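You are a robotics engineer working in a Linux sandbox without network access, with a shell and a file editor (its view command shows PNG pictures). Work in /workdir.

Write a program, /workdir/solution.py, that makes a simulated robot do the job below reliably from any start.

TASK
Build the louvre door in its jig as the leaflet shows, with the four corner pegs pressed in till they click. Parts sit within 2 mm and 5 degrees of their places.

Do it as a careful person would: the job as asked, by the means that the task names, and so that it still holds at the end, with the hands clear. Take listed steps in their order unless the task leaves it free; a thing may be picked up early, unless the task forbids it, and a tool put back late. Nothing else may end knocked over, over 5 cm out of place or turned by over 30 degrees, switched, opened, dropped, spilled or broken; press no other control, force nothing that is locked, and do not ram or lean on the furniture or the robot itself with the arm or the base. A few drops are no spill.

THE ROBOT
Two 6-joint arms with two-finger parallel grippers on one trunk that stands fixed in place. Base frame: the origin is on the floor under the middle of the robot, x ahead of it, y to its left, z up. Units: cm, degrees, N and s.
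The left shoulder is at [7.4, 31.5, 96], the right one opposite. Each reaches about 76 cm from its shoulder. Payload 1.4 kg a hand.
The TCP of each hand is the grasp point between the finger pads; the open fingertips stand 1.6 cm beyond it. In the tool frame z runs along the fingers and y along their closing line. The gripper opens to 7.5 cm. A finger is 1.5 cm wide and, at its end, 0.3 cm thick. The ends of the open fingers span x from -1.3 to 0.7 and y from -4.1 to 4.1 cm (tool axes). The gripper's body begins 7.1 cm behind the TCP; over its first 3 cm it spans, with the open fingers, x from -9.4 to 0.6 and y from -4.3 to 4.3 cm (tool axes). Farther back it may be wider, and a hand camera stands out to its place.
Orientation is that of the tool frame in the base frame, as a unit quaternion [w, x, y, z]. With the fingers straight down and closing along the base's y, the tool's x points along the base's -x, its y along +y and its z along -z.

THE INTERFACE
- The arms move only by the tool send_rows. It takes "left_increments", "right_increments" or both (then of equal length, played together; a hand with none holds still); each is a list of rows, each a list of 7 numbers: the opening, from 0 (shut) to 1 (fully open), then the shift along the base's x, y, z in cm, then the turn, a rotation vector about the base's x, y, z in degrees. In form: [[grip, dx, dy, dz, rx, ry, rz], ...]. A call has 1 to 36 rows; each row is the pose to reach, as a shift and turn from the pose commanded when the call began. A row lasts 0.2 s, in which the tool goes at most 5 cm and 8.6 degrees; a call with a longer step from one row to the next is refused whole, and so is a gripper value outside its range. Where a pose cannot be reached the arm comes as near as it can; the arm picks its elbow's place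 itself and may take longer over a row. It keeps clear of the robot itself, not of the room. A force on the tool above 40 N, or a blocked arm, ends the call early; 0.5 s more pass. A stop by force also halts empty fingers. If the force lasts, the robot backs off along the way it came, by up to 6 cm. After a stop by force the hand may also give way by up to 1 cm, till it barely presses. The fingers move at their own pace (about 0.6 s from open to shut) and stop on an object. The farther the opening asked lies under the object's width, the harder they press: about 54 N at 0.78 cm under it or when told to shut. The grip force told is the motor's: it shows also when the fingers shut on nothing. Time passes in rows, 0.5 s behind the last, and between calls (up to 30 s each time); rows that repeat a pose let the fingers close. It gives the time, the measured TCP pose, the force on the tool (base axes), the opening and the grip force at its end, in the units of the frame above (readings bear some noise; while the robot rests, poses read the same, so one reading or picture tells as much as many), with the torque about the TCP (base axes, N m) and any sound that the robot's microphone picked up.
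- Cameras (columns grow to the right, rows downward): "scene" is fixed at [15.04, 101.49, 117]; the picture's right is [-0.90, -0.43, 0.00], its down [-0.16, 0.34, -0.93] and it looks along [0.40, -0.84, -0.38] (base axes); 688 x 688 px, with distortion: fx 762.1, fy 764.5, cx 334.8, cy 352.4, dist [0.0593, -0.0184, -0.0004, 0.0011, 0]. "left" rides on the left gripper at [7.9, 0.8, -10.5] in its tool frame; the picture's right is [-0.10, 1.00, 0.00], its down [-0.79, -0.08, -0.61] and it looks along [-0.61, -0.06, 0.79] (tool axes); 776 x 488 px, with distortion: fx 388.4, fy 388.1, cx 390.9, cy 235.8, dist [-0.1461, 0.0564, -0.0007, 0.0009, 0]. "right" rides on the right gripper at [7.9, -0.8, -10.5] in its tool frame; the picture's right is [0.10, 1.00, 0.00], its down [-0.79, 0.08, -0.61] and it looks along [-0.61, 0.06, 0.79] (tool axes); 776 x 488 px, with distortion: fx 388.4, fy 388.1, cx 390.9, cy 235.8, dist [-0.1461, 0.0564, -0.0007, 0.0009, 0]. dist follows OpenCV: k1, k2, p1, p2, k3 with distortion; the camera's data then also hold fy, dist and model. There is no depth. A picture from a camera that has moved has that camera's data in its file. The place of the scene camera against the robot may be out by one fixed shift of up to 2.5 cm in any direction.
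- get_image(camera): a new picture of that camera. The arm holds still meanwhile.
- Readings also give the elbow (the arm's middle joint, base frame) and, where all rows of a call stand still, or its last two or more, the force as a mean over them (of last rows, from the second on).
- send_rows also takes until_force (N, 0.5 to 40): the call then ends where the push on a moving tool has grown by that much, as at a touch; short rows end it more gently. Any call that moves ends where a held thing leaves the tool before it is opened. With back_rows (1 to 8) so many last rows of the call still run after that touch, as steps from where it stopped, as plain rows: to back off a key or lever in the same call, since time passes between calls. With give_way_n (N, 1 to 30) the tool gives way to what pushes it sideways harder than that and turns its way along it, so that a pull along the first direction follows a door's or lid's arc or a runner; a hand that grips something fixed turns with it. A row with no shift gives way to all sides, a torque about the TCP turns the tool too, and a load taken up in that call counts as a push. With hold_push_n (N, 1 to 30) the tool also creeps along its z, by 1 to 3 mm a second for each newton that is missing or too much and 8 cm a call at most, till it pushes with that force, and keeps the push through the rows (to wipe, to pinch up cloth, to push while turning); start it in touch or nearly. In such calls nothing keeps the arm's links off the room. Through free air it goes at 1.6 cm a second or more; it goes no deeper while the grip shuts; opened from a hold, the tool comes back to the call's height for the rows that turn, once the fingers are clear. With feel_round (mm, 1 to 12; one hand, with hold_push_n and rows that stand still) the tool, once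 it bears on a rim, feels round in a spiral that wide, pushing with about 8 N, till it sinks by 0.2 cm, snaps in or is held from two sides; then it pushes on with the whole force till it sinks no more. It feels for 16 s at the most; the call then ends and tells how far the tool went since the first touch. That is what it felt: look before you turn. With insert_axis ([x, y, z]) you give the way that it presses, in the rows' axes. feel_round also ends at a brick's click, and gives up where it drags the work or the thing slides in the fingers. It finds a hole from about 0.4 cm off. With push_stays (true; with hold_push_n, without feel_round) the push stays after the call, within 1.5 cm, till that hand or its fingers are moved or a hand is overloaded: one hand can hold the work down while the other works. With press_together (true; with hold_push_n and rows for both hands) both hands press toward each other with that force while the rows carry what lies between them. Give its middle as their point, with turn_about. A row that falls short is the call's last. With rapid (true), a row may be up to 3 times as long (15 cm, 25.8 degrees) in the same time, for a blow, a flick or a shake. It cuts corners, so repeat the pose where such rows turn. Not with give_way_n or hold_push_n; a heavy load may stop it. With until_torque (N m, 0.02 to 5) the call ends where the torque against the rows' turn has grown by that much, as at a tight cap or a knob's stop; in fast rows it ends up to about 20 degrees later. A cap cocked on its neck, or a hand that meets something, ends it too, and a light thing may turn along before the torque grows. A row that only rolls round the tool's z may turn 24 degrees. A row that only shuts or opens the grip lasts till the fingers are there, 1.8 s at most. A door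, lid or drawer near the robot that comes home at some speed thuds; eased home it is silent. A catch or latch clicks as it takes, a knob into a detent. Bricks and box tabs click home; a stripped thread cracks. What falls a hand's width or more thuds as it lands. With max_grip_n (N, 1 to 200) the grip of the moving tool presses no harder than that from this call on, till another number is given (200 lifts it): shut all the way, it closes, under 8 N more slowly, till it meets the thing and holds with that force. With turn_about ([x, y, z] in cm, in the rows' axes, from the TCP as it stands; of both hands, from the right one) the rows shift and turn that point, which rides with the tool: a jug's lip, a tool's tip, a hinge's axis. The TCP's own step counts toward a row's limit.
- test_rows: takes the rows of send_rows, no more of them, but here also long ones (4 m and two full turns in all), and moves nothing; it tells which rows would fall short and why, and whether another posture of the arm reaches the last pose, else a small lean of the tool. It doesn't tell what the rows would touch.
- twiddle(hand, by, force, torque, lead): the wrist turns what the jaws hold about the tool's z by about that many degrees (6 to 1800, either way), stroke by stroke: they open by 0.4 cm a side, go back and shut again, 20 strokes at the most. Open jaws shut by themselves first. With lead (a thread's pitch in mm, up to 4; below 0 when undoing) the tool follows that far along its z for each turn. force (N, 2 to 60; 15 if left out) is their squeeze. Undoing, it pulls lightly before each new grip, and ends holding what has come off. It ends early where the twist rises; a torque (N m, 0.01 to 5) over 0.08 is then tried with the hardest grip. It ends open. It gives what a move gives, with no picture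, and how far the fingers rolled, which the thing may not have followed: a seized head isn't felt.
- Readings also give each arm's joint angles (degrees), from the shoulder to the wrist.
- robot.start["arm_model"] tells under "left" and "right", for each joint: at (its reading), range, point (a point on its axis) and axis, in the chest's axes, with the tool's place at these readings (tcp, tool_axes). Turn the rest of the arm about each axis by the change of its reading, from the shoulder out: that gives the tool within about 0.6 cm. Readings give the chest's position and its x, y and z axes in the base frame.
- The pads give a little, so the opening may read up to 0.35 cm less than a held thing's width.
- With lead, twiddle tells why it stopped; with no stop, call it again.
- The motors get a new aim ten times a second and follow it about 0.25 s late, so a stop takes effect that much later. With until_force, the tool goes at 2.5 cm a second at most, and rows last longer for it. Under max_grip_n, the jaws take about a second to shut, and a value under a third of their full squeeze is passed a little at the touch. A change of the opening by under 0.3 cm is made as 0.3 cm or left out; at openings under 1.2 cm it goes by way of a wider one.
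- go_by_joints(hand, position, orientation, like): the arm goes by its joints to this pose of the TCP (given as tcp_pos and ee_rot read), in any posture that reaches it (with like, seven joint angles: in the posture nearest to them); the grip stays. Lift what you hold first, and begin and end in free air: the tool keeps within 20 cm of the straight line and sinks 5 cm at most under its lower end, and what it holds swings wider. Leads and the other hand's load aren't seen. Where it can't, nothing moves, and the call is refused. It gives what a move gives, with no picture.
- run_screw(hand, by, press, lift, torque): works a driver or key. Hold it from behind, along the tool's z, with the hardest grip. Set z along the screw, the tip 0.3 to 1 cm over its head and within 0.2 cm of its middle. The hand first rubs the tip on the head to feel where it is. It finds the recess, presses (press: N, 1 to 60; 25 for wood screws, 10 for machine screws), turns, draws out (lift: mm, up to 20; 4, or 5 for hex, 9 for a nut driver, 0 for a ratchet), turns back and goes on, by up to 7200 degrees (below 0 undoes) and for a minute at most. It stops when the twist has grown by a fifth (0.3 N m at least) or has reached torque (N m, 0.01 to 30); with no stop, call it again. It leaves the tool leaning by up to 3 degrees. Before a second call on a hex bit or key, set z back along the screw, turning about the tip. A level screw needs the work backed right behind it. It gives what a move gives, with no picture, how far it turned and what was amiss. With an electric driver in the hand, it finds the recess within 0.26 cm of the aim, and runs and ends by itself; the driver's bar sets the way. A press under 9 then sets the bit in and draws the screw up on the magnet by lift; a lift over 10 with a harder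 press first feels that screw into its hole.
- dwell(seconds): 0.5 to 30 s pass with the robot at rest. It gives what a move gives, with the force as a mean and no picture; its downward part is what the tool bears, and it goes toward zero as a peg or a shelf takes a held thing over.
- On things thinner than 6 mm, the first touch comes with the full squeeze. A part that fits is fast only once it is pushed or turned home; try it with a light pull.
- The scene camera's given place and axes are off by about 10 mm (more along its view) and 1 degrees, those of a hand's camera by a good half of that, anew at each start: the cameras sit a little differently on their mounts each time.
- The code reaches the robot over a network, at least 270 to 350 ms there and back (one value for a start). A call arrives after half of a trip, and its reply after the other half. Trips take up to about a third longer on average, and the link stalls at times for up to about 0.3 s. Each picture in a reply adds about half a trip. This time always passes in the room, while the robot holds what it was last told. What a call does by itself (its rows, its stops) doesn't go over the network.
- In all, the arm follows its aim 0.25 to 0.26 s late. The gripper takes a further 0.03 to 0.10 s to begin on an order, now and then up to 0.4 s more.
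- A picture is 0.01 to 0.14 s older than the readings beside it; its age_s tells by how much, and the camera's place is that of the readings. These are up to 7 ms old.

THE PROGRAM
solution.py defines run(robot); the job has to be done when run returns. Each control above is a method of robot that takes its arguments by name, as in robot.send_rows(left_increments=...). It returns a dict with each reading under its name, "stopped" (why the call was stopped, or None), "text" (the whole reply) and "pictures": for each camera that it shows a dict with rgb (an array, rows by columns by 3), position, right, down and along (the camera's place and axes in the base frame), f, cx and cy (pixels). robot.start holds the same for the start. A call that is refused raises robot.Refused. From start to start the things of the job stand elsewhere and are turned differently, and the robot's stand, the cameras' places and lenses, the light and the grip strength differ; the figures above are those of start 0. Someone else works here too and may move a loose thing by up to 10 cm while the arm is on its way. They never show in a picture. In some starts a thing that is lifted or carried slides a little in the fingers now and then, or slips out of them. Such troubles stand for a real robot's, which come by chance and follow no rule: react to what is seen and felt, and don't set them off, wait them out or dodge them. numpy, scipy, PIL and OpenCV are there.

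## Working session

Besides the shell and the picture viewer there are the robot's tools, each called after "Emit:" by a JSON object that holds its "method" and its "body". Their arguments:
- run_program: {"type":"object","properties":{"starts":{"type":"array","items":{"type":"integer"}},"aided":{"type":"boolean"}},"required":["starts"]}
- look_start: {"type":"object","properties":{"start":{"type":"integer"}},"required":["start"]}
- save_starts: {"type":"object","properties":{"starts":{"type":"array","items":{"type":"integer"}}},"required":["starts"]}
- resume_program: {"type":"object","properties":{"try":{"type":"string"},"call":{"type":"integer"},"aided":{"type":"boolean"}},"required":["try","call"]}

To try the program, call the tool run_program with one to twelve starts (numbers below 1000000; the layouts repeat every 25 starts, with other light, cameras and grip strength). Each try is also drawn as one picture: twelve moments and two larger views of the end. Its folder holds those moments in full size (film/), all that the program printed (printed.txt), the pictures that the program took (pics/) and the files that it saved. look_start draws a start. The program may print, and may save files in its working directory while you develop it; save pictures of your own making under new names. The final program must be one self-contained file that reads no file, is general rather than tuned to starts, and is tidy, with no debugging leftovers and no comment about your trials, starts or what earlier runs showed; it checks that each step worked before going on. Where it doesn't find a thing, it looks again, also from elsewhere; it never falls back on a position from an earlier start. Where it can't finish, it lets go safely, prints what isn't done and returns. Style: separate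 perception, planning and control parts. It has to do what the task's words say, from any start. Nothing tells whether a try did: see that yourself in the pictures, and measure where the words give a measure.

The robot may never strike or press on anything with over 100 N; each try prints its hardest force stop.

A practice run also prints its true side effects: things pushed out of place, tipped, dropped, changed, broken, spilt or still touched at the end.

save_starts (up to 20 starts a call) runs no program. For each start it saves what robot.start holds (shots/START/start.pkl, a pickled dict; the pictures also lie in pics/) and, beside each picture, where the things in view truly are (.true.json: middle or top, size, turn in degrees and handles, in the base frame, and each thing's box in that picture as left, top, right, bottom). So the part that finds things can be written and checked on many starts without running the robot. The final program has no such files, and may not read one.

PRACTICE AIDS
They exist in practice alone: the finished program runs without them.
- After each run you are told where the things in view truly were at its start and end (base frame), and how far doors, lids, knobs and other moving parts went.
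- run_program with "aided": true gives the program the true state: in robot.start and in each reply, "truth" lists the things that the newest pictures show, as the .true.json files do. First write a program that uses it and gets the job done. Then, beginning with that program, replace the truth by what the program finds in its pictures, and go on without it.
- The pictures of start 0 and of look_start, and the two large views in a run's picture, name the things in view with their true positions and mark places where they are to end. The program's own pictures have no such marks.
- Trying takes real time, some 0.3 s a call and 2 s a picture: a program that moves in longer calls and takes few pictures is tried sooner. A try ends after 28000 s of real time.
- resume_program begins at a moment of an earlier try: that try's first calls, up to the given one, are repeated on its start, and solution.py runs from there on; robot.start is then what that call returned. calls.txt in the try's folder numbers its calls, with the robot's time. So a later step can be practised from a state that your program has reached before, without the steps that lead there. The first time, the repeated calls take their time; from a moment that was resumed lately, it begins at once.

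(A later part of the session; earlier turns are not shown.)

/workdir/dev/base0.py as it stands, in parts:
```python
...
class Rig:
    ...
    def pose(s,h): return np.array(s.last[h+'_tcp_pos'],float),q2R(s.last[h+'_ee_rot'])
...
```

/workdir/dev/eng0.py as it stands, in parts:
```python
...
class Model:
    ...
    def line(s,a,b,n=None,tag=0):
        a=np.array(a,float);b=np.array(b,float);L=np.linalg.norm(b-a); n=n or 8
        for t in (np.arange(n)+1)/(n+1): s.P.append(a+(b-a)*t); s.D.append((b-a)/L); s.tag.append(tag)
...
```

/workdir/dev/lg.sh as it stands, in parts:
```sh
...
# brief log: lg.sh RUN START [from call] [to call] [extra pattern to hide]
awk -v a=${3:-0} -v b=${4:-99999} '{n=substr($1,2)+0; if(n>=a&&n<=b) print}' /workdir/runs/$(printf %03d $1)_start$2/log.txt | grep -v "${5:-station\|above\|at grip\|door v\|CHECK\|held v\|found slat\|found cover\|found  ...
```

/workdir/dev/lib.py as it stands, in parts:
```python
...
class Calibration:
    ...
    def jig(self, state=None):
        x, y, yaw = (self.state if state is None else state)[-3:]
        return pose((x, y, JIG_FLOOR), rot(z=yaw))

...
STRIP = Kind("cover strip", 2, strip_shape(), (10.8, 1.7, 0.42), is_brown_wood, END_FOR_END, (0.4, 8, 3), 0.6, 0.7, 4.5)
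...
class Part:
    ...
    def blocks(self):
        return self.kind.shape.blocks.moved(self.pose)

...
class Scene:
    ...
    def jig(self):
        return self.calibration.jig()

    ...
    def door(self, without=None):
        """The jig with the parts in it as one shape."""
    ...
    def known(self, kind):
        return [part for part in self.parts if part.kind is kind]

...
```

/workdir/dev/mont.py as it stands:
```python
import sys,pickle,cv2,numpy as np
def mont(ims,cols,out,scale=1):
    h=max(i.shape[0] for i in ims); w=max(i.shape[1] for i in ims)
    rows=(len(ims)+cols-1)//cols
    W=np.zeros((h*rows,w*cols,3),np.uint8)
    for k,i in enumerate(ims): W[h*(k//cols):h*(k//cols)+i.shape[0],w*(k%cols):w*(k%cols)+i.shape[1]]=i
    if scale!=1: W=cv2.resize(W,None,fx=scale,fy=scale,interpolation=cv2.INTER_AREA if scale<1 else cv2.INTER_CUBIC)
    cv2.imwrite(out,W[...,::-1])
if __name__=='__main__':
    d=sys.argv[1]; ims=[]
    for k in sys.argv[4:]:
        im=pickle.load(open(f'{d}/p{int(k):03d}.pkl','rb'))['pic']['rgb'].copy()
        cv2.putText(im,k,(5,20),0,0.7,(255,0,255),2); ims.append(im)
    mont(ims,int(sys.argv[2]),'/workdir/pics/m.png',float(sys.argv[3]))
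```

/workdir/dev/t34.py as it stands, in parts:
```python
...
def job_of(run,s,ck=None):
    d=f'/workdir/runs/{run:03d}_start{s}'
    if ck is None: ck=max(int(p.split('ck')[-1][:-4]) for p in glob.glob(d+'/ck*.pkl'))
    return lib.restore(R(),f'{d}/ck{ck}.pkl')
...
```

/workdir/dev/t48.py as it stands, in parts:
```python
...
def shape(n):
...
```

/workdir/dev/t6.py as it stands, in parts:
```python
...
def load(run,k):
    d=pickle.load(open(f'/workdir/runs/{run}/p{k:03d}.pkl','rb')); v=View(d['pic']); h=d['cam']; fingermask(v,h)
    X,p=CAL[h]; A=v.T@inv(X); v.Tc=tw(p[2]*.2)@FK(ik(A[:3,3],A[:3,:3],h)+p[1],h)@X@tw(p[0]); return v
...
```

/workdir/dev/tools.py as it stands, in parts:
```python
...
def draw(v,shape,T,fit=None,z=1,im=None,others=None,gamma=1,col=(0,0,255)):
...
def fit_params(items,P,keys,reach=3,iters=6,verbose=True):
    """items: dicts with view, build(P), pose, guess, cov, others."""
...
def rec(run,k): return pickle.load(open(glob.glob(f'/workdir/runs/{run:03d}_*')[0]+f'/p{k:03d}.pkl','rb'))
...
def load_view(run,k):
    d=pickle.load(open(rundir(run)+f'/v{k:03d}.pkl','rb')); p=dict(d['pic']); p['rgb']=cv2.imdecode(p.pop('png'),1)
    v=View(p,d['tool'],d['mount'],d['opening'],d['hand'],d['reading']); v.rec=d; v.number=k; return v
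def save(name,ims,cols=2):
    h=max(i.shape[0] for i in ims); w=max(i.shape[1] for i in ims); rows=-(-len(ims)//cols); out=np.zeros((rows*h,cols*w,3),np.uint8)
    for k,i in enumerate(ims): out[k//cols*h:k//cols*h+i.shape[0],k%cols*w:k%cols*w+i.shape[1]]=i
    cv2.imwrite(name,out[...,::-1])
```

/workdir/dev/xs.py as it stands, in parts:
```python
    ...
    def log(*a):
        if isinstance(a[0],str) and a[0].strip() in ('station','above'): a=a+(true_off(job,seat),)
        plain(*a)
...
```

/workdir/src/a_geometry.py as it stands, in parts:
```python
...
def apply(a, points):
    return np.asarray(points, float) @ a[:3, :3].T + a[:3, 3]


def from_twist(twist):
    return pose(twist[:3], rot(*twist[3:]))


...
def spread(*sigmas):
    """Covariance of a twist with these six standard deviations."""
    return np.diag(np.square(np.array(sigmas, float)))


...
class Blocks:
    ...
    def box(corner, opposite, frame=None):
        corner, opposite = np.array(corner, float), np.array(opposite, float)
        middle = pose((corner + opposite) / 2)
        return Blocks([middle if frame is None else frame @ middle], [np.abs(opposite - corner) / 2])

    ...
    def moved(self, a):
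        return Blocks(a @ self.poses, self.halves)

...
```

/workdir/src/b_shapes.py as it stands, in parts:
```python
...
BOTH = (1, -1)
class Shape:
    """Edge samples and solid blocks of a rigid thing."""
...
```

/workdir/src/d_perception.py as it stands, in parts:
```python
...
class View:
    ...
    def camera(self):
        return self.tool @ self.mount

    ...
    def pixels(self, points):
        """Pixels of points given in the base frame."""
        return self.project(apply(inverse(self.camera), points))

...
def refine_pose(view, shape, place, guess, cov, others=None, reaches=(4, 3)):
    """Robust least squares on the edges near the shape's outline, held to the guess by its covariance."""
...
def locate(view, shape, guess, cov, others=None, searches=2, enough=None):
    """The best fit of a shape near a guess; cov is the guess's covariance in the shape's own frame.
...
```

```bash
cd /workdir; cat src/d_perception.py; cat dev/t34.py dev/hooks.py dev/x8.py dev/build.sh dev/res.sh dev/tr.sh
```

```text
# ======================================================================================
# Perception: pictures and the fitting of shapes to their edges
# ======================================================================================

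ANGLE_BINS = 12
BENCH_AREA = (6, -78), (82, 82)


def picture_pose(picture):
    left, _, right = np.linalg.svd(np.array([picture["right"], picture["down"], picture["along"]]).T)
    return pose(picture["position"], left @ right)


def sample(image, pixels):
    """Bilinear values of an image at pixels given as rows x columns x 2."""
    pixels = pixels.astype(np.float32)
    return cv2.remap(image, pixels[..., 0], pixels[..., 1], cv2.INTER_LINEAR, borderMode=cv2.BORDER_REPLICATE)


def edge_distances(slope_x, slope_y, strength):
    """For each edge direction, every pixel's distance from the nearest such edge, in quarters of a pixel."""
    channel = (slope_x ** 2 + slope_y ** 2).argmax(2)[..., None]
    dx, dy = (np.take_along_axis(slope, channel, 2)[..., 0] for slope in (slope_x, slope_y))
    edges = cv2.Canny((dx * 16).astype(np.int16), (dy * 16).astype(np.int16), 8 * strength, 16 * strength,
                      L2gradient=True) > 0
    angle = np.arctan2(dy, dx) % np.pi * (ANGLE_BINS / np.pi)
    half = ANGLE_BINS / 2
    gaps = ((~edges | (np.abs((angle - k + half) % ANGLE_BINS - half) > 1)).astype(np.uint8) for k in range(ANGLE_BINS))
    return np.stack([cv2.convertScaleAbs(cv2.distanceTransform(gap, cv2.DIST_L2, 3), alpha=4) for gap in gaps])


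def without_cast(image):
    """The picture with colours such that the gripper's body, at its lower edge, has its usual warm black."""
    body = np.median(image[400:440, 230:540].reshape(-1, 3), 0) + 1
    gains = np.clip(np.array([1.16, 1, 0.86]) * body[1] / body, 0.75, 1.3).astype(np.float32)
    return (255 - 255 * (1 - image.clip(0, 255) / 255) ** gains).astype(np.uint8)


def angle_bin(along):
    return np.round(np.arctan2(along[..., 0], -along[..., 1]) % np.pi * (ANGLE_BINS / np.pi)).astype(int) % ANGLE_BINS


class View:
    """One picture of a hand camera, with the camera's pose and the part that the gripper leaves free."""

    def __init__(self, picture, tool, mount, opening=None, hand=None, reading=None):
        self.picture, self.rgb = picture, picture["rgb"]
        self.height, self.width = self.rgb.shape[:2]
        self.focal = np.array([picture["f"], picture["fy"]])
        self.centre = np.array([picture["cx"], picture["cy"]])
        self.dist = np.array(picture["dist"], float)
        self.tool, self.mount, self.hand, self.reading = tool, mount, hand, reading
        smooth = cv2.GaussianBlur(self.rgb.astype(np.float32), (0, 0), 0.7)
        self.slope_x = cv2.Sobel(smooth, -1, 1, 0, ksize=3) / 8
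        self.slope_y = cv2.Sobel(smooth, -1, 0, 1, ksize=3) / 8
        self.balanced = without_cast(smooth)
        self.free = self.clear_of_gripper(opening)
        self.doubt = self._distances = None

    @property
    def camera(self):
        return self.tool @ self.mount

    def in_common(self, other):
        """This picture with only the edges that the other one shows, too: those of what rides with the camera."""
        view = copy.copy(self)
        weaker = (other.slope_x ** 2 + other.slope_y ** 2 - self.slope_x ** 2 - self.slope_y ** 2).sum(2, keepdims=True) < 0
        view.slope_x, view.slope_y = np.where(weaker, other.slope_x, self.slope_x), np.where(weaker, other.slope_y, self.slope_y)
        view._distances = None
        return view

    def edge_distance(self, bins, rows, columns):
        if self._distances is None:
            grain = np.median(np.abs(self.slope_x).max(2))
            self._distances = edge_distances(self.slope_x, self.slope_y, np.clip(4.5 * grain, 3.0, 6.0))
        return self._distances[bins, rows, columns] / 4

    def clear_of_gripper(self, opening):
        covered = np.zeros((self.height, self.width), np.uint8)
        for piece in gripper_pieces(opening) if opening is not None else ():
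            pixels = self.project(apply(inverse(self.mount), piece))
            cv2.fillConvexPoly(covered, cv2.convexHull(pixels.round().astype(np.int32)), 1)
        covered[[0, -1]] = covered[:, [0, -1]] = 1
        return cv2.dilate(covered, np.ones((7, 7))) == 0

    def project(self, points):
        """Pixels of points given in the camera's frame."""
        depth = np.maximum(points[..., 2], 0.5)
        x, y = points[..., 0] / depth, points[..., 1] / depth
        k1, k2, p1, p2, k3 = self.dist
        r = np.minimum(x * x + y * y, 2.5)
        gain = 1 + r * (k1 + r * (k2 + r * k3))
        return np.stack([x * gain + 2 * p1 * x * y + p2 * (r + 2 * x * x),
                         y * gain + p1 * (r + 2 * y * y) + 2 * p2 * x * y], -1) * self.focal + self.centre

    def pixels(self, points):
        """Pixels of points given in the base frame."""
        return self.project(apply(inverse(self.camera), points))

    def indices(self, pixels):
        return (pixels[..., 1].round().clip(0, self.height - 1).astype(int),
                pixels[..., 0].round().clip(0, self.width - 1).astype(int))

    def shows(self, points):
        return self.free[self.indices(self.pixels(points))] & (apply(inverse(self.camera), points)[..., 2] > 3)

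    def colours(self, points):
        return self.balanced[self.indices(self.pixels(points))].astype(float)


class Sighting:
    """A shape's pose as fitted in one picture."""

    def __init__(self, place, information, cov, seen, hits):
        self.pose, self.information, self.cov = place, information, cov
        self.seen, self.hits = seen, hits
        self.count = int(hits.sum())
        self.share = self.count / max(len(seen), 1)

    @property
    def merit(self):
        return self.count - 0.6 * (len(self.seen) - self.count)


def visible_edges(view, shape, place, others):
    """The shape's edge samples that nothing hides, with their pixels and their directions in the picture."""
    to_camera = inverse(view.camera) @ place
    eye = inverse(to_camera)[:3, 3]
    points, tangents = shape.edges(eye)
    inside = apply(to_camera, points)
    pixels = view.project(inside)
    along = view.project(apply(to_camera, points + 0.02 * tangents)) - pixels
    length = np.linalg.norm(along, axis=1)
    seen = np.flatnonzero((inside[:, 2] > 3) & (length * inside[:, 2] > 0.005 * view.focal[0]))
    blocks = shape.blocks if others is None else shape.blocks + others.moved(inverse(place))
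    seen = seen[~blocks.hide(points[seen], eye)]
    return seen, points[seen], pixels[seen], along[seen] / length[seen, None]


def search_pose(views, shape, place, cov, others=None, rounds=10, tries=300):
    """Annealed random search for the pose at which the shape's edges lie on edges of the pictures."""
    outlines = []
    for view in views:
        _, points, pixels, along = visible_edges(view, shape, place, others)
        keep = RANDOM.permutation(np.flatnonzero((np.abs(pixels - view.centre) < view.centre + 40).all(1)))[:220]
        outlines += [(view, points[keep], angle_bin(along[keep]))] if len(keep) >= 8 else []
    if not outlines:
        return place
    stiffness, mean, scatter, blur = np.linalg.inv(cov), np.zeros(6), cov, None
    for step in range(rounds):
        twists = RANDOM.multivariate_normal(mean, scatter, tries * (4 if step == 0 else 1))
        twists[0] = mean
        turns = Rotation.from_rotvec(np.radians(twists[:, 3:])).as_matrix().transpose(0, 2, 1)
        score = -0.5 * ((twists @ stiffness) * twists).sum(1)
        for view, points, bins in outlines:
            pixels = view.project(apply(inverse(view.camera) @ place, points @ turns + twists[:, None, :3]))
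            blur = blur or np.clip(np.median(pixels.std(0)) / 3, 1.5, 8)
            rows, columns = view.indices(pixels)
            match = 1 / (1 + (view.edge_distance(bins, rows, columns) / blur) ** 2) - 0.45
            score += (match * view.free[rows, columns]).sum(1)
        best = twists[np.argsort(-score)[:tries // 10]]
        mean, scatter = best[:8].mean(0), 1.1 * np.cov(best.T) + 1e-4 * cov
        blur = max(1.2 if len(views) == 1 else 2.5, 0.8 * blur)
    return place @ from_twist(best[0])


def edge_peaks(view, pixels, along, reach):
    """Offsets and strengths of the picture's edges across each sample."""
    normals = np.c_[-along[:, 1], along[:, 0]]
    steps = np.arange(-reach - 1, reach + 2.0)
    lines = pixels[:, None] + steps[None, :, None] * normals[:, None]
    dx, dy = (sum(sample(slope, lines + aside * along[:, None]) for aside in (-1.5, 0, 1.5)) / 3
              for slope in (view.slope_x, view.slope_y))
    across = np.linalg.norm(dx * normals[:, :1, None] + dy * normals[:, 1:, None], axis=2)
    askew = np.linalg.norm(dx * along[:, :1, None] + dy * along[:, 1:, None], axis=2)[:, 1:-1]
    before, here, after = across[:, :-2], across[:, 1:-1], across[:, 2:]
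    peak = (here > before) & (here >= after) & (here > 3) & (askew < 0.45 * here)
    offsets = steps[1:-1] + np.where(peak, 0.5 * (before - after) / np.minimum(before - 2 * here + after, -1e-6), 0)
    return normals, offsets, np.where(peak, here, 0)


def refine_pose(view, shape, place, guess, cov, others=None, reaches=(4, 3)):
    """Robust least squares on the edges near the shape's outline, held to the guess by its covariance."""
    stiffness, to_view = np.linalg.inv(cov), inverse(view.camera)
    nudges = [from_twist(step) for step in np.eye(6) * 0.01]
    for reach in reaches:
        seen, points, pixels, along = visible_edges(view, shape, place, others)
        free = view.free[view.indices(pixels)]
        seen, points, pixels, along = seen[free], points[free], pixels[free], along[free]
        if len(seen) < 6:
            return Sighting(place, np.zeros((6, 6)), cov, seen, np.zeros(len(seen), bool))
        normals, offsets, strengths = edge_peaks(view, pixels, along, reach)
        rows = np.arange(len(seen))

        def across(at):
            return ((view.project(apply(to_view @ at, points)) - pixels) * normals).sum(1)

        slopes = np.stack([across(place @ nudge) for nudge in nudges], 1) / 0.01
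        for width in np.maximum(reach * np.array([0.6, 0.45, 0.35, 0.28, 0.25]), 0.7):
            now = across(place)
            appeal = np.sqrt(strengths) * np.exp(-0.5 * ((offsets - now[:, None]) / (1.5 * width)) ** 2)
            chosen = appeal.argmax(1)
            found, miss = appeal[rows, chosen] > 1e-3, offsets[rows, chosen] - now
            weights = found / (1 + (miss / width) ** 2) ** 2
            information = slopes.T @ (slopes * weights[:, None])
            pull = slopes.T @ (weights * miss) - stiffness @ to_twist(inverse(guess) @ place)
            place = place @ from_twist(np.linalg.solve(information + stiffness, pull))
    return Sighting(place, information, np.linalg.inv(information + stiffness), seen, found & (np.abs(miss) < 1.3))


def locate(view, shape, guess, cov, others=None, searches=2, enough=None):
    """The best fit of a shape near a guess; cov is the guess's covariance in the shape's own frame.

    With `enough`, the search is repeated for a while till the picture shows that share of the edges.
    """
    def worth(fit):
        away = to_twist(inverse(guess) @ fit.pose)
        return fit.merit - 0.5 * away @ np.linalg.solve(cov, away)

    best = refine_pose(view, shape, guess, guess, cov, others)
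    for count in range(searches if enough is None else 8 * searches):
        if count >= searches and best.share > enough:
            break
        start = search_pose([view], shape, guess, cov, others)
        reaches = (4, 3) if count < searches else (12, 8, 5, 3)
        best = max(best, refine_pose(view, shape, start, guess, cov, others, reaches), key=worth)
    return best


def locate_either(view, shape, guess, narrow, wide, others=None, handicap=5):
    """Fit with the narrow covariance, unless the wide one gives a clearly better fit; tells whether it did."""
    near, far = (locate(view, shape, guess, cov, others, enough=0.55) for cov in (narrow, wide))
    LOG(f"      either {near.count} {near.share:.2f} {far.count} {far.share:.2f} gain {far.merit - near.merit:.0f}", to_twist(inverse(guess) @ far.pose))  # dev
    return (far, True) if far.merit > near.merit + handicap + 0.1 * far.count else (near, False)


def propose(views, half_sizes, has_colour, height):
    """Flat poses, best first, at which a rectangle at this height matches the pictures' edges and colour."""
    length, width = half_sizes
    cell = 0.5 if width > 5 else 0.25 if length > 5 else 0.15
    middles = np.array([view.camera[:2, 3] + 22 * view.camera[:2, 2] for view in views])
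    low, high = np.maximum(middles.min(0) - 36, BENCH_AREA[0]), np.minimum(middles.max(0) + 36, BENCH_AREA[1])
    ground = np.stack([*np.meshgrid(*map(np.arange, low, high, (cell, cell)), [height], indexing="ij")], -1)[:, :, 0]
    layers, weights = np.zeros((ANGLE_BINS + 1, *ground.shape[:2]), np.float32), 0.0
    for view in views:
        pixels, away = view.pixels(ground), np.linalg.norm(ground - view.camera[:3, 3], axis=2)
        weight = view.shows(ground) * ((view.camera[2, 3] - height) / away) ** 2
        rows, columns = view.indices(pixels)
        per_x, per_y = np.gradient(pixels, axis=(0, 1))
        for k, angle in enumerate(np.arange(ANGLE_BINS) * np.pi / ANGLE_BINS):
            gap = view.edge_distance(angle_bin(per_x * np.cos(angle) + per_y * np.sin(angle)), rows, columns)
            layers[k] += weight * (1 / (1 + (gap * away / view.focal[0] / (1.4 * cell)) ** 2) - 0.4)
        layers[-1] += weight * np.where(has_colour(view.balanced[rows, columns].astype(np.float32)), 0.2, -1.0)
        weights = weights + weight
    margin = int(np.hypot(length, width) / cell) + 2
    layers = np.pad((layers / np.maximum(weights, 0.3)).astype(np.float32), ((0, 0), (margin,) * 2, (margin,) * 2))
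    outline, inside = rectangle(length, width, 3 * cell)
    best, best_yaw = np.zeros(ground.shape[:2], np.float32), np.zeros(ground.shape[:2])
    for yaw in np.arange(0, 180, 100 * cell / length):
        along = outline.tangents @ rot(z=yaw).T
        bins = np.round(np.arctan2(along[:, 1], along[:, 0]) * ANGLE_BINS / np.pi).astype(int) % ANGLE_BINS
        places = np.round(np.vstack([outline.points, inside]) @ rot(z=yaw).T / cell).astype(int) + margin
        score = np.zeros_like(best)
        for k, (x, y, _) in zip(np.r_[bins, [-1] * len(inside)], places):
            score += layers[k, x:x + len(best), y:y + best.shape[1]]
        best_yaw[score > best] = yaw
        np.maximum(best, score, out=best)
    best /= 0.6 * len(outline.points) + 0.2 * len(inside)
    while best.max() > 0.15:
        peak = np.unravel_index(best.argmax(), best.shape)
        found = pose(ground[peak], rot(z=best_yaw[peak]))
        best[(np.abs(apply(inverse(found), ground)[..., :2]) < (length, max(width, 0.8))).all(2)] = 0
        yield found


def rectangle(length, width, spacing):
    """The outline of a rectangle with these half sizes, and some points within it."""
    outline = Shape()
    for e in BOTH:
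        outline.line((-length, e * width, 0), (length, e * width, 0), max(7, int(1.3 * length / spacing)))
        outline.line((e * length, -width, 0), (e * length, width, 0), max(3, int(1.3 * width / spacing)))
    along = np.linspace(-0.85, 0.85, max(6, int(length / spacing)))
    return outline, np.c_[along * length, np.resize([0.45, -0.45], len(along)) * width, 0 * along]
from tools import *
import lib
exec(open('/workdir/dev/hooks.py').read().split("VIEWS=[0]")[0],lib.__dict__)
src=open('/workdir/dev/hooks.py').read(); exec('KINDS='+src.split('KINDS=')[1],lib.__dict__)
class R: pass
def job_of(run,s,ck=None):
    d=f'/workdir/runs/{run:03d}_start{s}'
    if ck is None: ck=max(int(p.split('ck')[-1][:-4]) for p in glob.glob(d+'/ck*.pkl'))
    return lib.restore(R(),f'{d}/ck{ck}.pkl')
def show(p): return p and f"{p.hand} {p.cost:.1f} {not p.seat and p.target[:2,3]} roll {p.roll} {p.held[:3,3]} {p.held[:3,0]}"
if __name__=='__main__':
  for s in (45,46,38):
    j=job_of(22,s); sc=j.scene
    for seat in sc.seats[:4]:
        if seat.taken is not None: seat.note(seat.taken)
    print(s,'jig',sc.jig[:3,3],heading(sc.jig))
    for seat in sc.steps[2]: seat.taken=None
    for p in sc.known(PEG):
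        print('  peg',p.pose[:3,3],p.pose[:3,0],round(p.share,2))
        for seat in sc.steps[2]:
            print('     ',seat.name,show(plan_to_seat(sc,p,seat)),'|',show(plan_to_rest(sc,p,seat)))


# ---- development hooks
import pickle, time
np.set_printoptions(precision=2, suppress=True, linewidth=200)
class Counter:
    def __init__(s, robot): s._r=robot; s.n=0; s.t=0
    def __getattr__(s, k):
        f=getattr(s._r,k)
        if k in('start','Refused'): return f
        def g(**kw):
            s.n+=1; r=f(**kw); s.t=r.get('time',s.t)
            if r.get('stopped'): LOG('   STOP',s.n,r['stopped'][:150])
            for key in r:
                if 'heard' in key or 'reach' in key: LOG('   NOTE',s.n,key,r[key],*([r[key.split()[0]+k] for k in ('_tcp_pos','_ee_rot','_joint angles')] if 'reach' in key else []))
            return r
        return g
VIEWS=[0]; LOADS=[None]
_look=Arm.look
def look(self):
    v=_look(self); v.number=VIEWS[0]; VIEWS[0]+=1
    d={k:x for k,x in v.picture.items() if k!='rgb'}
    d['png']=cv2.imencode('.png',v.rgb)[1]
    pickle.dump(dict(pic=d,tool=v.tool,mount=v.mount,opening=self.width,hand=v.hand,reading=v.reading,call=self.robot.n,load=LOADS[0] and LOADS[0].load and LOADS[0].load.held,cal=(self.calibration.state.copy(),self.calibration.cov.copy())),open(f'v{v.number:03d}.pkl','wb'))
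    return v
Arm.look=look
LOGF=open('log.txt','w'); ROBOT=[None]
def LOG(*a): print(f'[{ROBOT[0].n}]',*a,file=LOGF,flush=True)
_ci=Counter.__init__
def ci(s,robot): _ci(s,robot); ROBOT[0]=s
Counter.__init__=ci
KINDS={k.name:k for k in (LEFT_STILE,RIGHT_STILE,RAIL,PEG,SLAT,STRIP,TRAY)}
class _P(pickle.Pickler):
    def persistent_id(s,o):
        if isinstance(o,Kind): return ('kind',o.name)
        if isinstance(o,Counter): return ('robot',)
        if isinstance(o,type) and o.__name__ in globals() and globals()[o.__name__] is o and o.__module__==Job.__module__: return ('cls',o.__name__)
        if isinstance(o,dict) and 'pictures' in o and 'text' in o: return ('reply',)
        if isinstance(o,list) and any(o is v for v in LEAD_IN.values()): return ('lead',[k for k,v in LEAD_IN.items() if v is o][0])
    def reducer_override(s,o):
        if type(o).__module__==Job.__module__ and not isinstance(o,type) and hasattr(o,'__dict__') and not callable(o): return (object.__new__,(type(o),),o.__dict__)
        return NotImplemented
def checkpoint(job):
    LOADS[0]=job.scene
    _P(open(f'ck{ROBOT[0].n}.pkl','wb')).dump(job); LOG('CHECKPOINT')
def restore(robot,path):
    class U(pickle.Unpickler):
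        def persistent_load(s,i): return {'kind':lambda:KINDS[i[1]],'robot':lambda:robot,'cls':lambda:globals()[i[1]],'reply':lambda:None,'lead':lambda:LEAD_IN[i[1]]}[i[0]]()
    job=U(open(path,'rb')).load(); robot.n=int(path.split('ck')[-1][:-4]); return job
def refresh(job):
    sc=job.scene; old={s.name:s for s in sc.seats}; sc.steps=leaflet_steps()
    for new in sc.seats:
        o=old[new.name]; new.taken,new.done,new.presses=o.taken,o.done,getattr(o,'presses',0)
    sc.failed_grips=[]; job.handler.strokes=0; job.handler.barred=[]
    if not hasattr(sc,'first_jig'): sc.first_jig=job.scout.first_jig; sc.fixtures+=Blocks.box((-80,-90,0),(80,-76,80),shift(*sc.first_jig[:2,3],BENCH))
    if not hasattr(job.scout,'lost_at'): job.scout.lost_at={}
    if not hasattr(sc,'vacated'): sc.vacated={LEFT_STILE:shift(job.scout.first_jig[0,3],job.scout.first_jig[1,3]-19.5,76.3)}
    for p in sc.parts: p.sought=False
    f=Scene(Calibration()); f.calibration.forget_jig(sc.first_jig); f.mark_out(); sc.fixtures=f.fixtures
    sc.vacated={k:(v if isinstance(v,list) else [v]) for k,v in sc.vacated.items()}
def run(robot):
    robot=Counter(robot); job=Job(robot)
    try: job.build()
    except Trouble as t: LOG('FAILED',t); print('FAILED',t)
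    checkpoint(job); job.finish()
#!/bin/bash
# usage: build.sh [extra files appended]
cd /workdir; (cat src/[a-z]_*.py; echo 'def LOG(*a): pass') > dev/lib.py; cat dev/lib.py "$@" > solution.py
#!/bin/bash
# res.sh RUN START CALL [python code run on job before going on]
cd /workdir
cat > /tmp/x.py <<EOT
def run(robot):
    robot=Counter(robot); job=restore(robot,'/workdir/runs/$(printf %03d $1)_start$2/ck$3.pkl'); refresh(job); scene=job.scene
    $4
    try: job.build()
    except Trouble as t: LOG('FAILED',t); print('FAILED',t)
    checkpoint(job); job.finish()
EOT
dev/build.sh dev/hooks.py /tmp/x.py
#!/bin/bash
# troubles of a run: tr.sh RUN
for d in /workdir/runs/$(printf %03d $1)_start*; do echo "--- ${d##*/} clicks $(grep -c 'heard snap' $d/log.txt) slid $(grep -c SLID $d/log.txt)"; grep "TROUBLE\|LOST\|FAILED\|STOP\|NOTE" $d/log.txt | grep -v "heard snap" | sed 's/  */ /g' | cut -c1-110 | head -${2:-14}; done
```

```bash
cd /workdir; ls runs | tail -22; ls runs/055_start163 | head -20; cat dev/t46.py; grep -h "RESULT.*cover strip" runs/051_*/log.txt runs/049_*/log.txt | sed 's/np.float64//g; s/array//g; s/  */ /g' | cut -c1-150
```

```text
048_start194
048_start195
048_start196
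048_start197
048_start198
048_start208
049_start217
049_start222
049_start224
049_start231
049_start233
050_start100
050_start125
051_start143
051_start150
051_start163
051_start175
051_start201
052_start163
053_start163
054_start163
055_start163
calls.txt
film.png
log.txt
printed.txt
solution.py
v000.pkl
v001.pkl
v002.pkl
v003.pkl
v004.pkl
v005.pkl
v006.pkl
v007.pkl
v008.pkl
v009.pkl
v010.pkl
v011.pkl
v012.pkl
v013.pkl
v014.pkl
from t34 import *
# run:start:view:x:y:z  -> picture with the expected place marked
ims=[]
for a in sys.argv[1:]:
    r,s,k,*p=a.split(':'); v=load_view((int(r),int(s)),int(k)); i=v.rgb.copy(); cv2.putText(i,':'.join((r,s,k)),(5,480),0,.7,(255,0,255),2)
    if p: cv2.circle(i,tuple(v.pixels(np.array(p,float)).round().astype(int)),3,(0,255,255),-1)
    ims.append(i[:, 90:690])
save('/tmp/a.png',ims,3)
[831] RESULT left cover strip v196 (66, 0.97, ([-0.02, 0.04, 0.12, -0.52, 0.04, -0.09]), (0.14))
[857] RESULT right cover strip v202 (56, 0.82, ([-0.02, 0.05, 0.09, 0.12, 0.05, -0.04]), (0.1))
[915] RESULT left cover strip v207 (62, 0.91, ([-0.02, 0. , 0.03, 0.14, 0.03, 0.02]), (0.04))
[1034] RESULT right cover strip v233 (50, 0.74, ([-0.04, 0.04, 0.04, 0.02, 0.03, 0.04]), (0.05))
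[1102] RESULT left cover strip v244 (66, 0.97, ([ 0.04, -0.01, 0.09, -0.49, 0.07, -0.14]), (0.11))
[1129] RESULT right cover strip v250 (64, 0.94, ([ 0.03, 0.02, 0.09, -0.67, 0.14, -0.23]), (0.14))
[775] RESULT left cover strip v181 (62, 0.91, ([-0.02, -0.01, 0.03, -0.33, -0.04, -0.11]), (0.05))
[819] RESULT right cover strip v191 (62, 0.93, ([-0.05, -0.03, 0.05, -0.51, -0.01, -0.05]), (0.07))
[879] RESULT left cover strip v203 (36, 0.84, ([ 0.08, 0.08, 0.06, -0. , -0.08, -0. ]), (0.08))
[903] RESULT right cover strip v208 (47, 0.89, ([ 0.1 , -0.2 , 0.32, -0.62, -4.22, -0.57]), (1.14))
[905] RESULT right cover strip v209 (52, 0.87, ([ 0.16, -0.09, 0.52, -0.86, -1.95, -1.24]), (0.92))
[929] RESULT right cover strip v214 (43, 0.9, ([ 0.2 , -0.01, -0.07, -0.03, -0.5 , 0.03]), (0.02))
[780] RESULT left cover strip v184 (48, 0.89, ([ 0.06, 0.02, -0.01, -0.04, -0.58, 0.26]), (0.1))
[803] RESULT right cover strip v189 (56, 0.8, ([ 0.19, 0.01, 0.07, 0.05, 0.5 , -0.38]), (0.17))
[908] RESULT left cover strip v201 (49, 0.88, ([ 0.29, 0.09, 0.62, 1.31, -1.49, 0.8 ]), (0.94))
[910] RESULT left cover strip v202 (56, 0.84, ([ 0.09, 0.19, 0.7 , -0.4 , -1.1 , 0.19]), (0.92))
[934] RESULT left cover strip v207 (47, 0.85, ([ 0.1 , -0.12, -0.03, 0.08, -0.41, -0.07]), (0.05))
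[973] RESULT right cover strip v215 (42, 0.75, ([ 0.07, -0.04, 0.09, -0.1 , 0.37, -0.06]), (0.16))
[831] RESULT left cover strip v195 (52, 0.83, ([ 0.21, 0.02, -0.01, 0.14, -0.02, 0.18]), (-0.0))
[856] RESULT right cover strip v200 (48, 0.87, ([ 0.2 , -0.01, -0.08, 0.16, -0.23, -0.05]), (-0.04))
[833] RESULT left cover strip v193 (42, 0.78, ([ 0.02, 0.06, 0.07, 0.13, -0.12, 0.5 ]), (0.1))
[898] RESULT right cover strip v208 (50, 0.94, ([ 0.1 , -0.15, -0.06, 0.23, -0.17, 0.12]), (-0.02))
```

```bash
cd /workdir/dev; cat tools.py | head -60; cat t74.py | head -30; cd ..; dev/build.sh dev/hooks.py dev/x8.py
```

```text
import sys,pickle,glob,json,time
sys.path.insert(0,'/workdir/dev')
from lib import *
import lib
from mont import mont
np.set_printoptions(precision=2,suppress=True,linewidth=200)
def q2R(q): return Rotation.from_quat([q[1],q[2],q[3],q[0]]).as_matrix()
def start(s): return pickle.load(open(f'/workdir/shots/{s}/start.pkl','rb'))
def given_mount(st,h): return inverse(pose(st[h+'_tcp_pos'],q2R(st[h+'_ee_rot'])))@picture_pose(st['pictures'][h])
def draw(v,shape,T,fit=None,z=1,im=None,others=None,gamma=1,col=(0,0,255)):
    if im is None:
        im=v.rgb if gamma==1 else (255*(v.rgb/255.)**gamma).astype(np.uint8)
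        im=cv2.resize(im,None,fx=z,fy=z,interpolation=cv2.INTER_CUBIC)
    seen,pts,px,al=visible_edges(v,shape,T,others)
    hit=dict(zip(fit.seen,fit.hits)) if fit is not None else None
    for i,p,t,fr in zip(seen,(px+.5)*z-.5,al*max(2,z),v.free[v.indices(px)]):
        if not fr: continue
        c=col if hit is None or hit.get(i,False) else (255,0,255)
        cv2.line(im,tuple(((p-t)*16).astype(int)),tuple(((p+t)*16).astype(int)),c,1,cv2.LINE_AA,4)
    return im
def fit_params(items,P,keys,reach=3,iters=6,verbose=True):
    """items: dicts with view, build(P), pose, guess, cov, others."""
    for it in range(iters):
        H=np.eye(len(keys))*2.;b=np.zeros(len(keys))
        for d in items:
            v=d['view'];S=d['build'](P)
            f=refine_pose(v,S,d['pose'],d['guess'],d['cov'],d.get('others'),(reach,)); d['pose']=T=f.pose; d['fit']=f
            seen,pts,px,al=visible_edges(v,S,T,d.get('others')); k=v.free[v.indices(px)]; seen,pts,px,al=seen[k],pts[k],px[k],al[k]
            if len(seen)<6: continue
            n,off,st=edge_peaks(v,px,al,reach); ap=np.sqrt(st)*np.exp(-.5*(off/(reach*.5))**2); j=ap.argmax(1); r=np.arange(len(j)); e=off[r,j]
            w=(ap[r,j]>1e-3)/(1+(e/(reach/3))**2)**2
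            eye=(inverse(T)@v.camera)[:3,3]
            Jp=np.stack([((v.pixels(apply(T@from_twist(s),pts))-px)*n).sum(1) for s in np.eye(6)*.01],1)/.01
            Jm=np.stack([((v.pixels(apply(T,d['build']({**P,k:P[k]+.01}).edges(eye)[0][seen]))-px)*n).sum(1) for k in keys],1)/.01
            K0=np.linalg.inv(d['cov']); A=Jp.T@(Jp*w[:,None])+K0; B=Jp.T@(Jm*w[:,None]); K=np.linalg.solve(A,B)
            H+=Jm.T@(Jm*w[:,None])-B.T@K; b+=Jm.T@(w*e)-K.T@(Jp.T@(w*e)-K0@to_twist(inverse(d['guess'])@T))
        for k,x in zip(keys,np.linalg.solve(H,b)): P[k]+=float(x)
    if verbose: print({k:round(P[k],3) for k in keys},'share',np.mean([d['fit'].share for d in items]).round(2))

def fit_groups(groups,P,keys,reach=3,iters=6,prior=2.):
    """groups: dicts with pose, guess, cov, looks=[(view, build, others)]"""
    n=len(keys)
    for it in range(iters):
        H=np.eye(n)*prior;b=np.zeros(n);back=[];res=[]
        for g in groups:
            T=g['pose'];K0=np.linalg.inv(g['cov']);A=K0.copy();B=np.zeros((6,n));a=-K0@to_twist(inverse(g['guess'])@T)
            for v,build,others in g['looks']:
                S=build(P); seen,pts,px,al=visible_edges(v,S,T,others); k=v.free[v.indices(px)]; seen,pts,px,al=seen[k],pts[k],px[k],al[k]
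                if len(seen)<6: continue
                nn,off,st=edge_peaks(v,px,al,reach); ap=np.sqrt(st)*np.exp(-.5*(off/(reach*.5))**2); j=ap.argmax(1); r=np.arange(len(j)); e=off[r,j]
                ok=ap[r,j]>1e-3; w=ok/(1+(e/(reach/3))**2)**2; res.append(np.where(ok,e,9))
                eye=(inverse(T)@v.camera)[:3,3]
                Jp=np.stack([((v.pixels(apply(T@from_twist(s),pts))-px)*nn).sum(1) for s in np.eye(6)*.01],1)/.01
                Jm=np.stack([((v.pixels(apply(T,build({**P,k:P[k]+.01}).edges(eye)[0][seen]))-px)*nn).sum(1) for k in keys],1)/.01 if n else np.zeros((len(e),0))
                A+=Jp.T@(Jp*w[:,None]);B+=Jp.T@(Jm*w[:,None]);a+=Jp.T@(w*e);H+=Jm.T@(Jm*w[:,None]);b+=Jm.T@(w*e)
            K=np.linalg.solve(A,B);H-=B.T@K;b-=K.T@a;back.append((np.linalg.solve(A,a),K))
        d=np.linalg.solve(H,b)
        for k,x in zip(keys,d): P[k]+=float(x)
        for g,(x,K) in zip(groups,back): g['pose']=g['pose']@from_twist(x-K@d)
    e=np.concatenate(res); sd=np.sqrt(np.diag(np.linalg.inv(H)))
from t34 import *
import time
lib.LOG=print
for s,ck in ((100,53),(125,None)):
    ck=ck or min(int(p.split('ck')[-1][:-4]) for p in glob.glob(f'/workdir/runs/050_start{s}/ck*.pkl'))
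    j=job_of(50,s,ck); lib.refresh(j); sc=j.scene
    print(working_place(sc,sc.seats[0])[:2,3])
    sc.calibration.state[-3:]=39.8,15.3,184
    for k in range(2):
        t=time.time(); paths=plan_turn(sc); print('time',time.time()-t)
        for h in HANDS: print(h,sc.calibration.room(h,paths[h]).round())
        end=paths['left'][-1]@inverse(paths['left'][0])@sc.jig
        sc.calibration.forget_jig(shift(-2)@level(end,JIG_FLOOR)); print(sc.jig[:3,3],heading(sc.jig),working_place(sc,sc.seats[0])[:2,3])
```

```bash
cd /workdir/dev; tail -n +61 tools.py; cat > t80.py <<'E'
from t34 import *
j=job_of(51,163,842); sc=j.scene
v=load_view((55,163),0)
p=min(sc.known(STRIP),key=lambda p:np.linalg.norm(p.pose[:2,3]-(52.7,44)))
T=p.pose@from_twist([-0.61,-0.37,0.18,0.48,-0.45,-0.41])
f=refine_pose(v,STRIP.shape,T,T,spread(.2,.2,.2,1,1,1))
print(f.count,f.share,f.pose[:3,3],v.camera[:3,3])
a=draw(v,STRIP.shape,f.pose,f,z=2,gamma=0.7)
v2=load_view((55,163),2)
d=pickle.load(open('/workdir/runs/055_start163/v002.pkl','rb')); print(d['load'])
b=cv2.resize((255*(v2.rgb/255.)**0.7).astype(np.uint8),None,fx=2,fy=2)
save('/tmp/a.png',[a[:,350:1200],b[:,350:1200]],2)
E
python t80.py
```

```text
    print(' '.join(f'{k}={P[k]:.3f}({s:.2f})' for k,s in zip(keys,sd)),'share',np.mean(np.abs(e)<1.3).round(2),'rms',np.sqrt(np.mean(e[np.abs(e)<1.3]**2)).round(2))
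def rec(run,k): return pickle.load(open(glob.glob(f'/workdir/runs/{run:03d}_*')[0]+f'/p{k:03d}.pkl','rb'))
def read_tool(r):
    h=r['cam']; return pose(r['read'][h+'_tcp_pos'],q2R(r['read'][h+'_ee_rot']))
def true_mount(s,h):
    st=start(s); X=given_mount(st,h); c=carry_spread(spread(.3,.3,.8,.35,.35,.35),X)
    f=locate(View(st['pictures'][h],np.eye(4),X),finger_shape(h,st[h+'_gripper_width']),np.eye(4),c,searches=4)
    return inverse(f.pose)@X
def run_views(run,s,ks):
    M={h:true_mount(s,h) for h in HANDS}; out={}
    for k in ks:
        r=rec(run,k); h=r['cam']; out[k]=View(r['pic'],picture_pose(r['pic'])@inverse(given_mount(start(s),h)),M[h],r['read'][h+'_gripper_width'])
    return out
def truth(s):
    th={}
    for c in ['scene','right','left']:
        for t in json.load(open(f'/workdir/shots/{s}/pics/000_{c}.true.json'))['things']: th[(t['name'],tuple(t['centre']))]=t
    return [t for k,t in sorted(th.items())]
def true_pose(t): return pose((*t['centre'][:2],t['foot_top_z'][0]),rot(z=t['yaw']+(90 if t['size'][1]>t['size'][0] else 0)))
def crop(v,box,z,gamma=1):
    x0,y0,x1,y1=box; return cv2.resize((255*(v.rgb[y0:y1,x0:x1]/255.)**gamma).astype(np.uint8),None,fx=z,fy=z,interpolation=cv2.INTER_CUBIC)
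def rundir(run): return glob.glob(f"/workdir/runs/{run:03d}_*")[0] if isinstance(run,int) else f"/workdir/runs/{run[0]:03d}_start{run[1]}"
def load_view(run,k):
    d=pickle.load(open(rundir(run)+f'/v{k:03d}.pkl','rb')); p=dict(d['pic']); p['rgb']=cv2.imdecode(p.pop('png'),1)
    v=View(p,d['tool'],d['mount'],d['opening'],d['hand'],d['reading']); v.rec=d; v.number=k; return v
def save(name,ims,cols=2):
    h=max(i.shape[0] for i in ims); w=max(i.shape[1] for i in ims); rows=-(-len(ims)//cols); out=np.zeros((rows*h,cols*w,3),np.uint8)
    for k,i in enumerate(ims): out[k//cols*h:k//cols*h+i.shape[0],k%cols*w:k%cols*w+i.shape[1]]=i
    cv2.imwrite(name,out[...,::-1])
69 0.8734177215189873 [52.16 43.64 76.69] [37.68 44.84 91.87]
None
```

View /tmp/a.png

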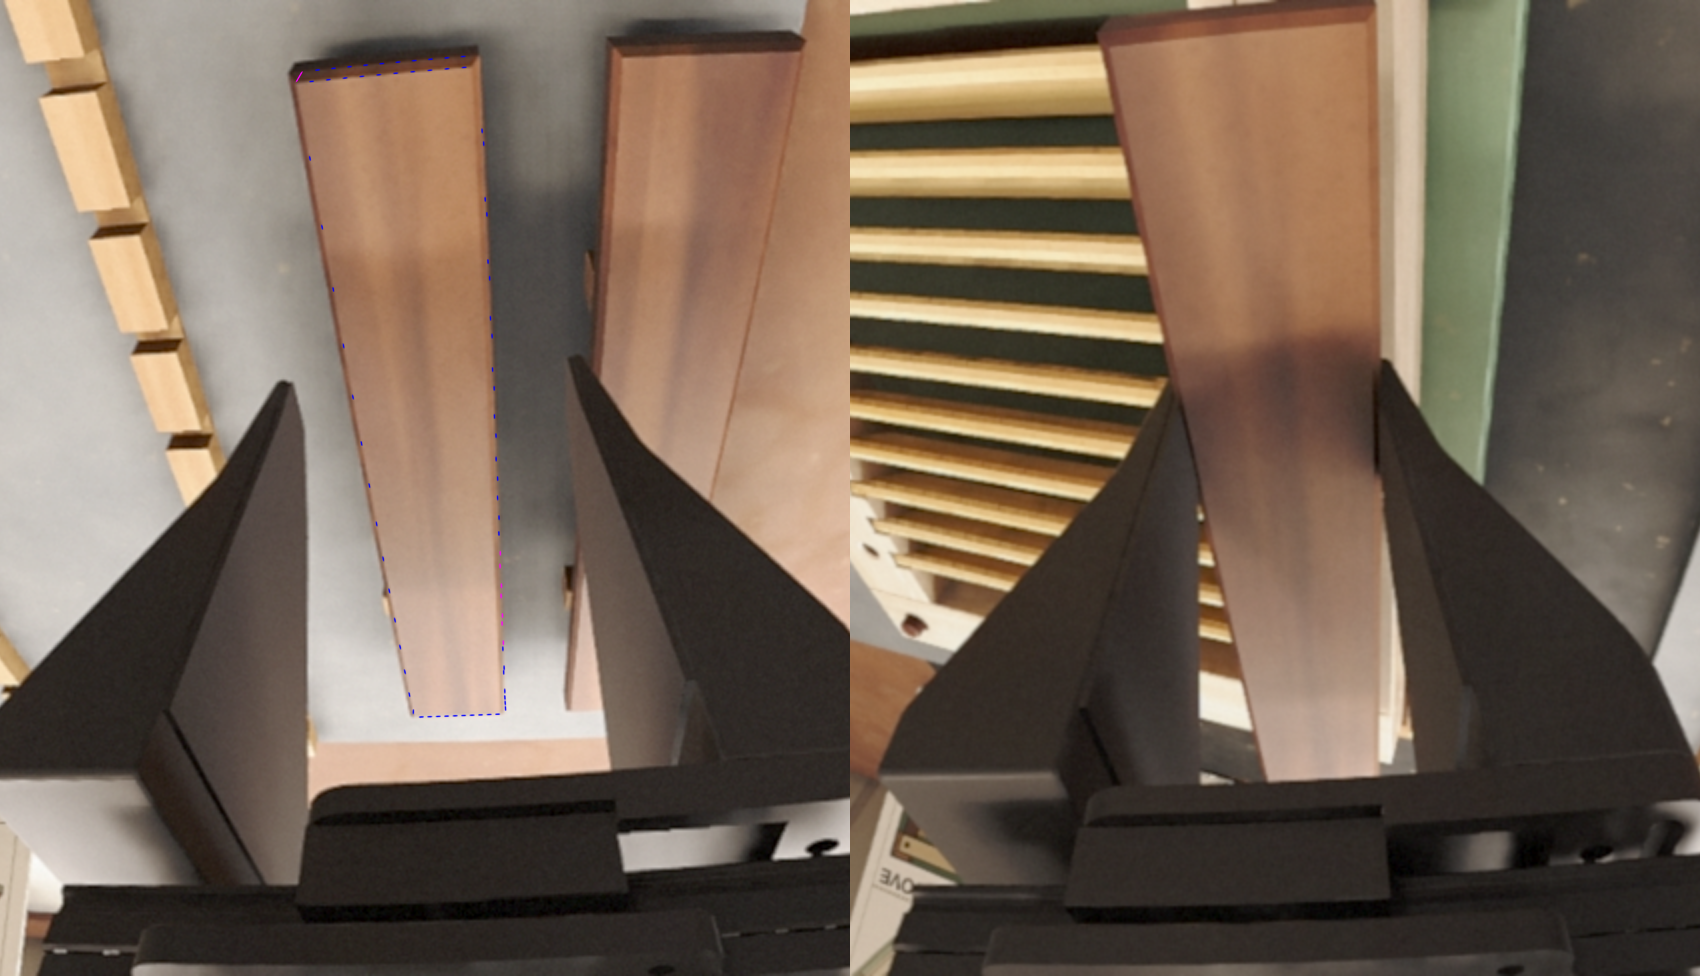

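```bash
cd /workdir/dev; cat > t81.py <<'E'
from t34 import *
import re
def build(P):
    s=Shape(); L,W,c,d,T,B=P['L'],P['W'],P['c'],P['d'],P['T'],P['B']
    s.box((-L,-W+.02,B),(L,W-.02,T-d)); s.box((-L+c,-W+c,T-d),(L-c,W-c,T))
    for e in BOTH:
        for i,z in ((0,B),(0,T-d),(c,T)):
            s.line((i-L,e*(W-i),z),(L-i,e*(W-i),z),14)
            s.line((e*(L-i),i-W,z),(e*(L-i),W-i,z),10)
    return s
if __name__=='__main__':
    items=[]
    for d in sorted(glob.glob('/workdir/runs/05[01]_*')+glob.glob('/workdir/runs/049_*')):
        r,s=int(d.split('/')[-1][:3]),int(d.split('start')[1])
        for m in re.finditer(r'RESULT (\w+ cover strip) v(\d+) .*float64\((-?[\d.]+)\)\)',open(d+'/log.txt').read()):
            if float(m[3])>0.2: continue
            sc=job_of(r,s).scene; v=load_view((r,s),int(m[2])); sc.calibration.state[:],sc.calibration.cov=v.rec['cal']
            seat=[x for x in sc.seats if x.name==m[1]][0]
            if m[1][0]=='l': sc.steps[-1][1].taken=None
            for x in sc.steps[-1]:
                if x.taken is not None: x.taken=x.pose
            hide=STRIP.shape.blocks.moved(sc.jig@seat.pose)
            f=locate(v,sc.door(seat),sc.jig,spread(.3,.3,.3,.5,.5,.5),hide)
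            T=f.pose@seat.pose
            items.append(dict(view=v,build=build,pose=T,guess=T,cov=spread(.04,.04,.01,.05,.03,.15),name=(r,s,m[1])))
    P=dict(L=10.8,W=1.7,c=.16,d=.16,T=.42,B=-.42)
    fit_params(items,P,list(P),reach=3)
    fit_params(items,P,list(P),reach=2)
    ims=[]
    for d in items[-3:-1]+items[1:2]:
        v=d['view']; px=v.pixels(apply(d['pose'],STRIP.corners)); x0,y0=np.maximum(px.min(0)-10,0).astype(int); x1,y1=(px.max(0)+10).astype(int)
        ims.append(draw(v,build(P),d['pose'],d['fit'],z=3,gamma=.7)[3*y0:3*y1,3*x0:3*x1])
    ims[2]=np.rot90(ims[2])
    save('/tmp/a.png',ims,1)
E
time python t81.py
```

```text
{'L': 10.853, 'W': 1.7, 'c': 0.126, 'd': 0.173, 'T': 0.574, 'B': -0.435} share 0.76
{'L': 10.847, 'W': 1.706, 'c': 0.134, 'd': 0.177, 'T': 0.589, 'B': -0.413} share 0.74
real	0m17.869s
user	0m16.801s
sys	0m1.277s
```

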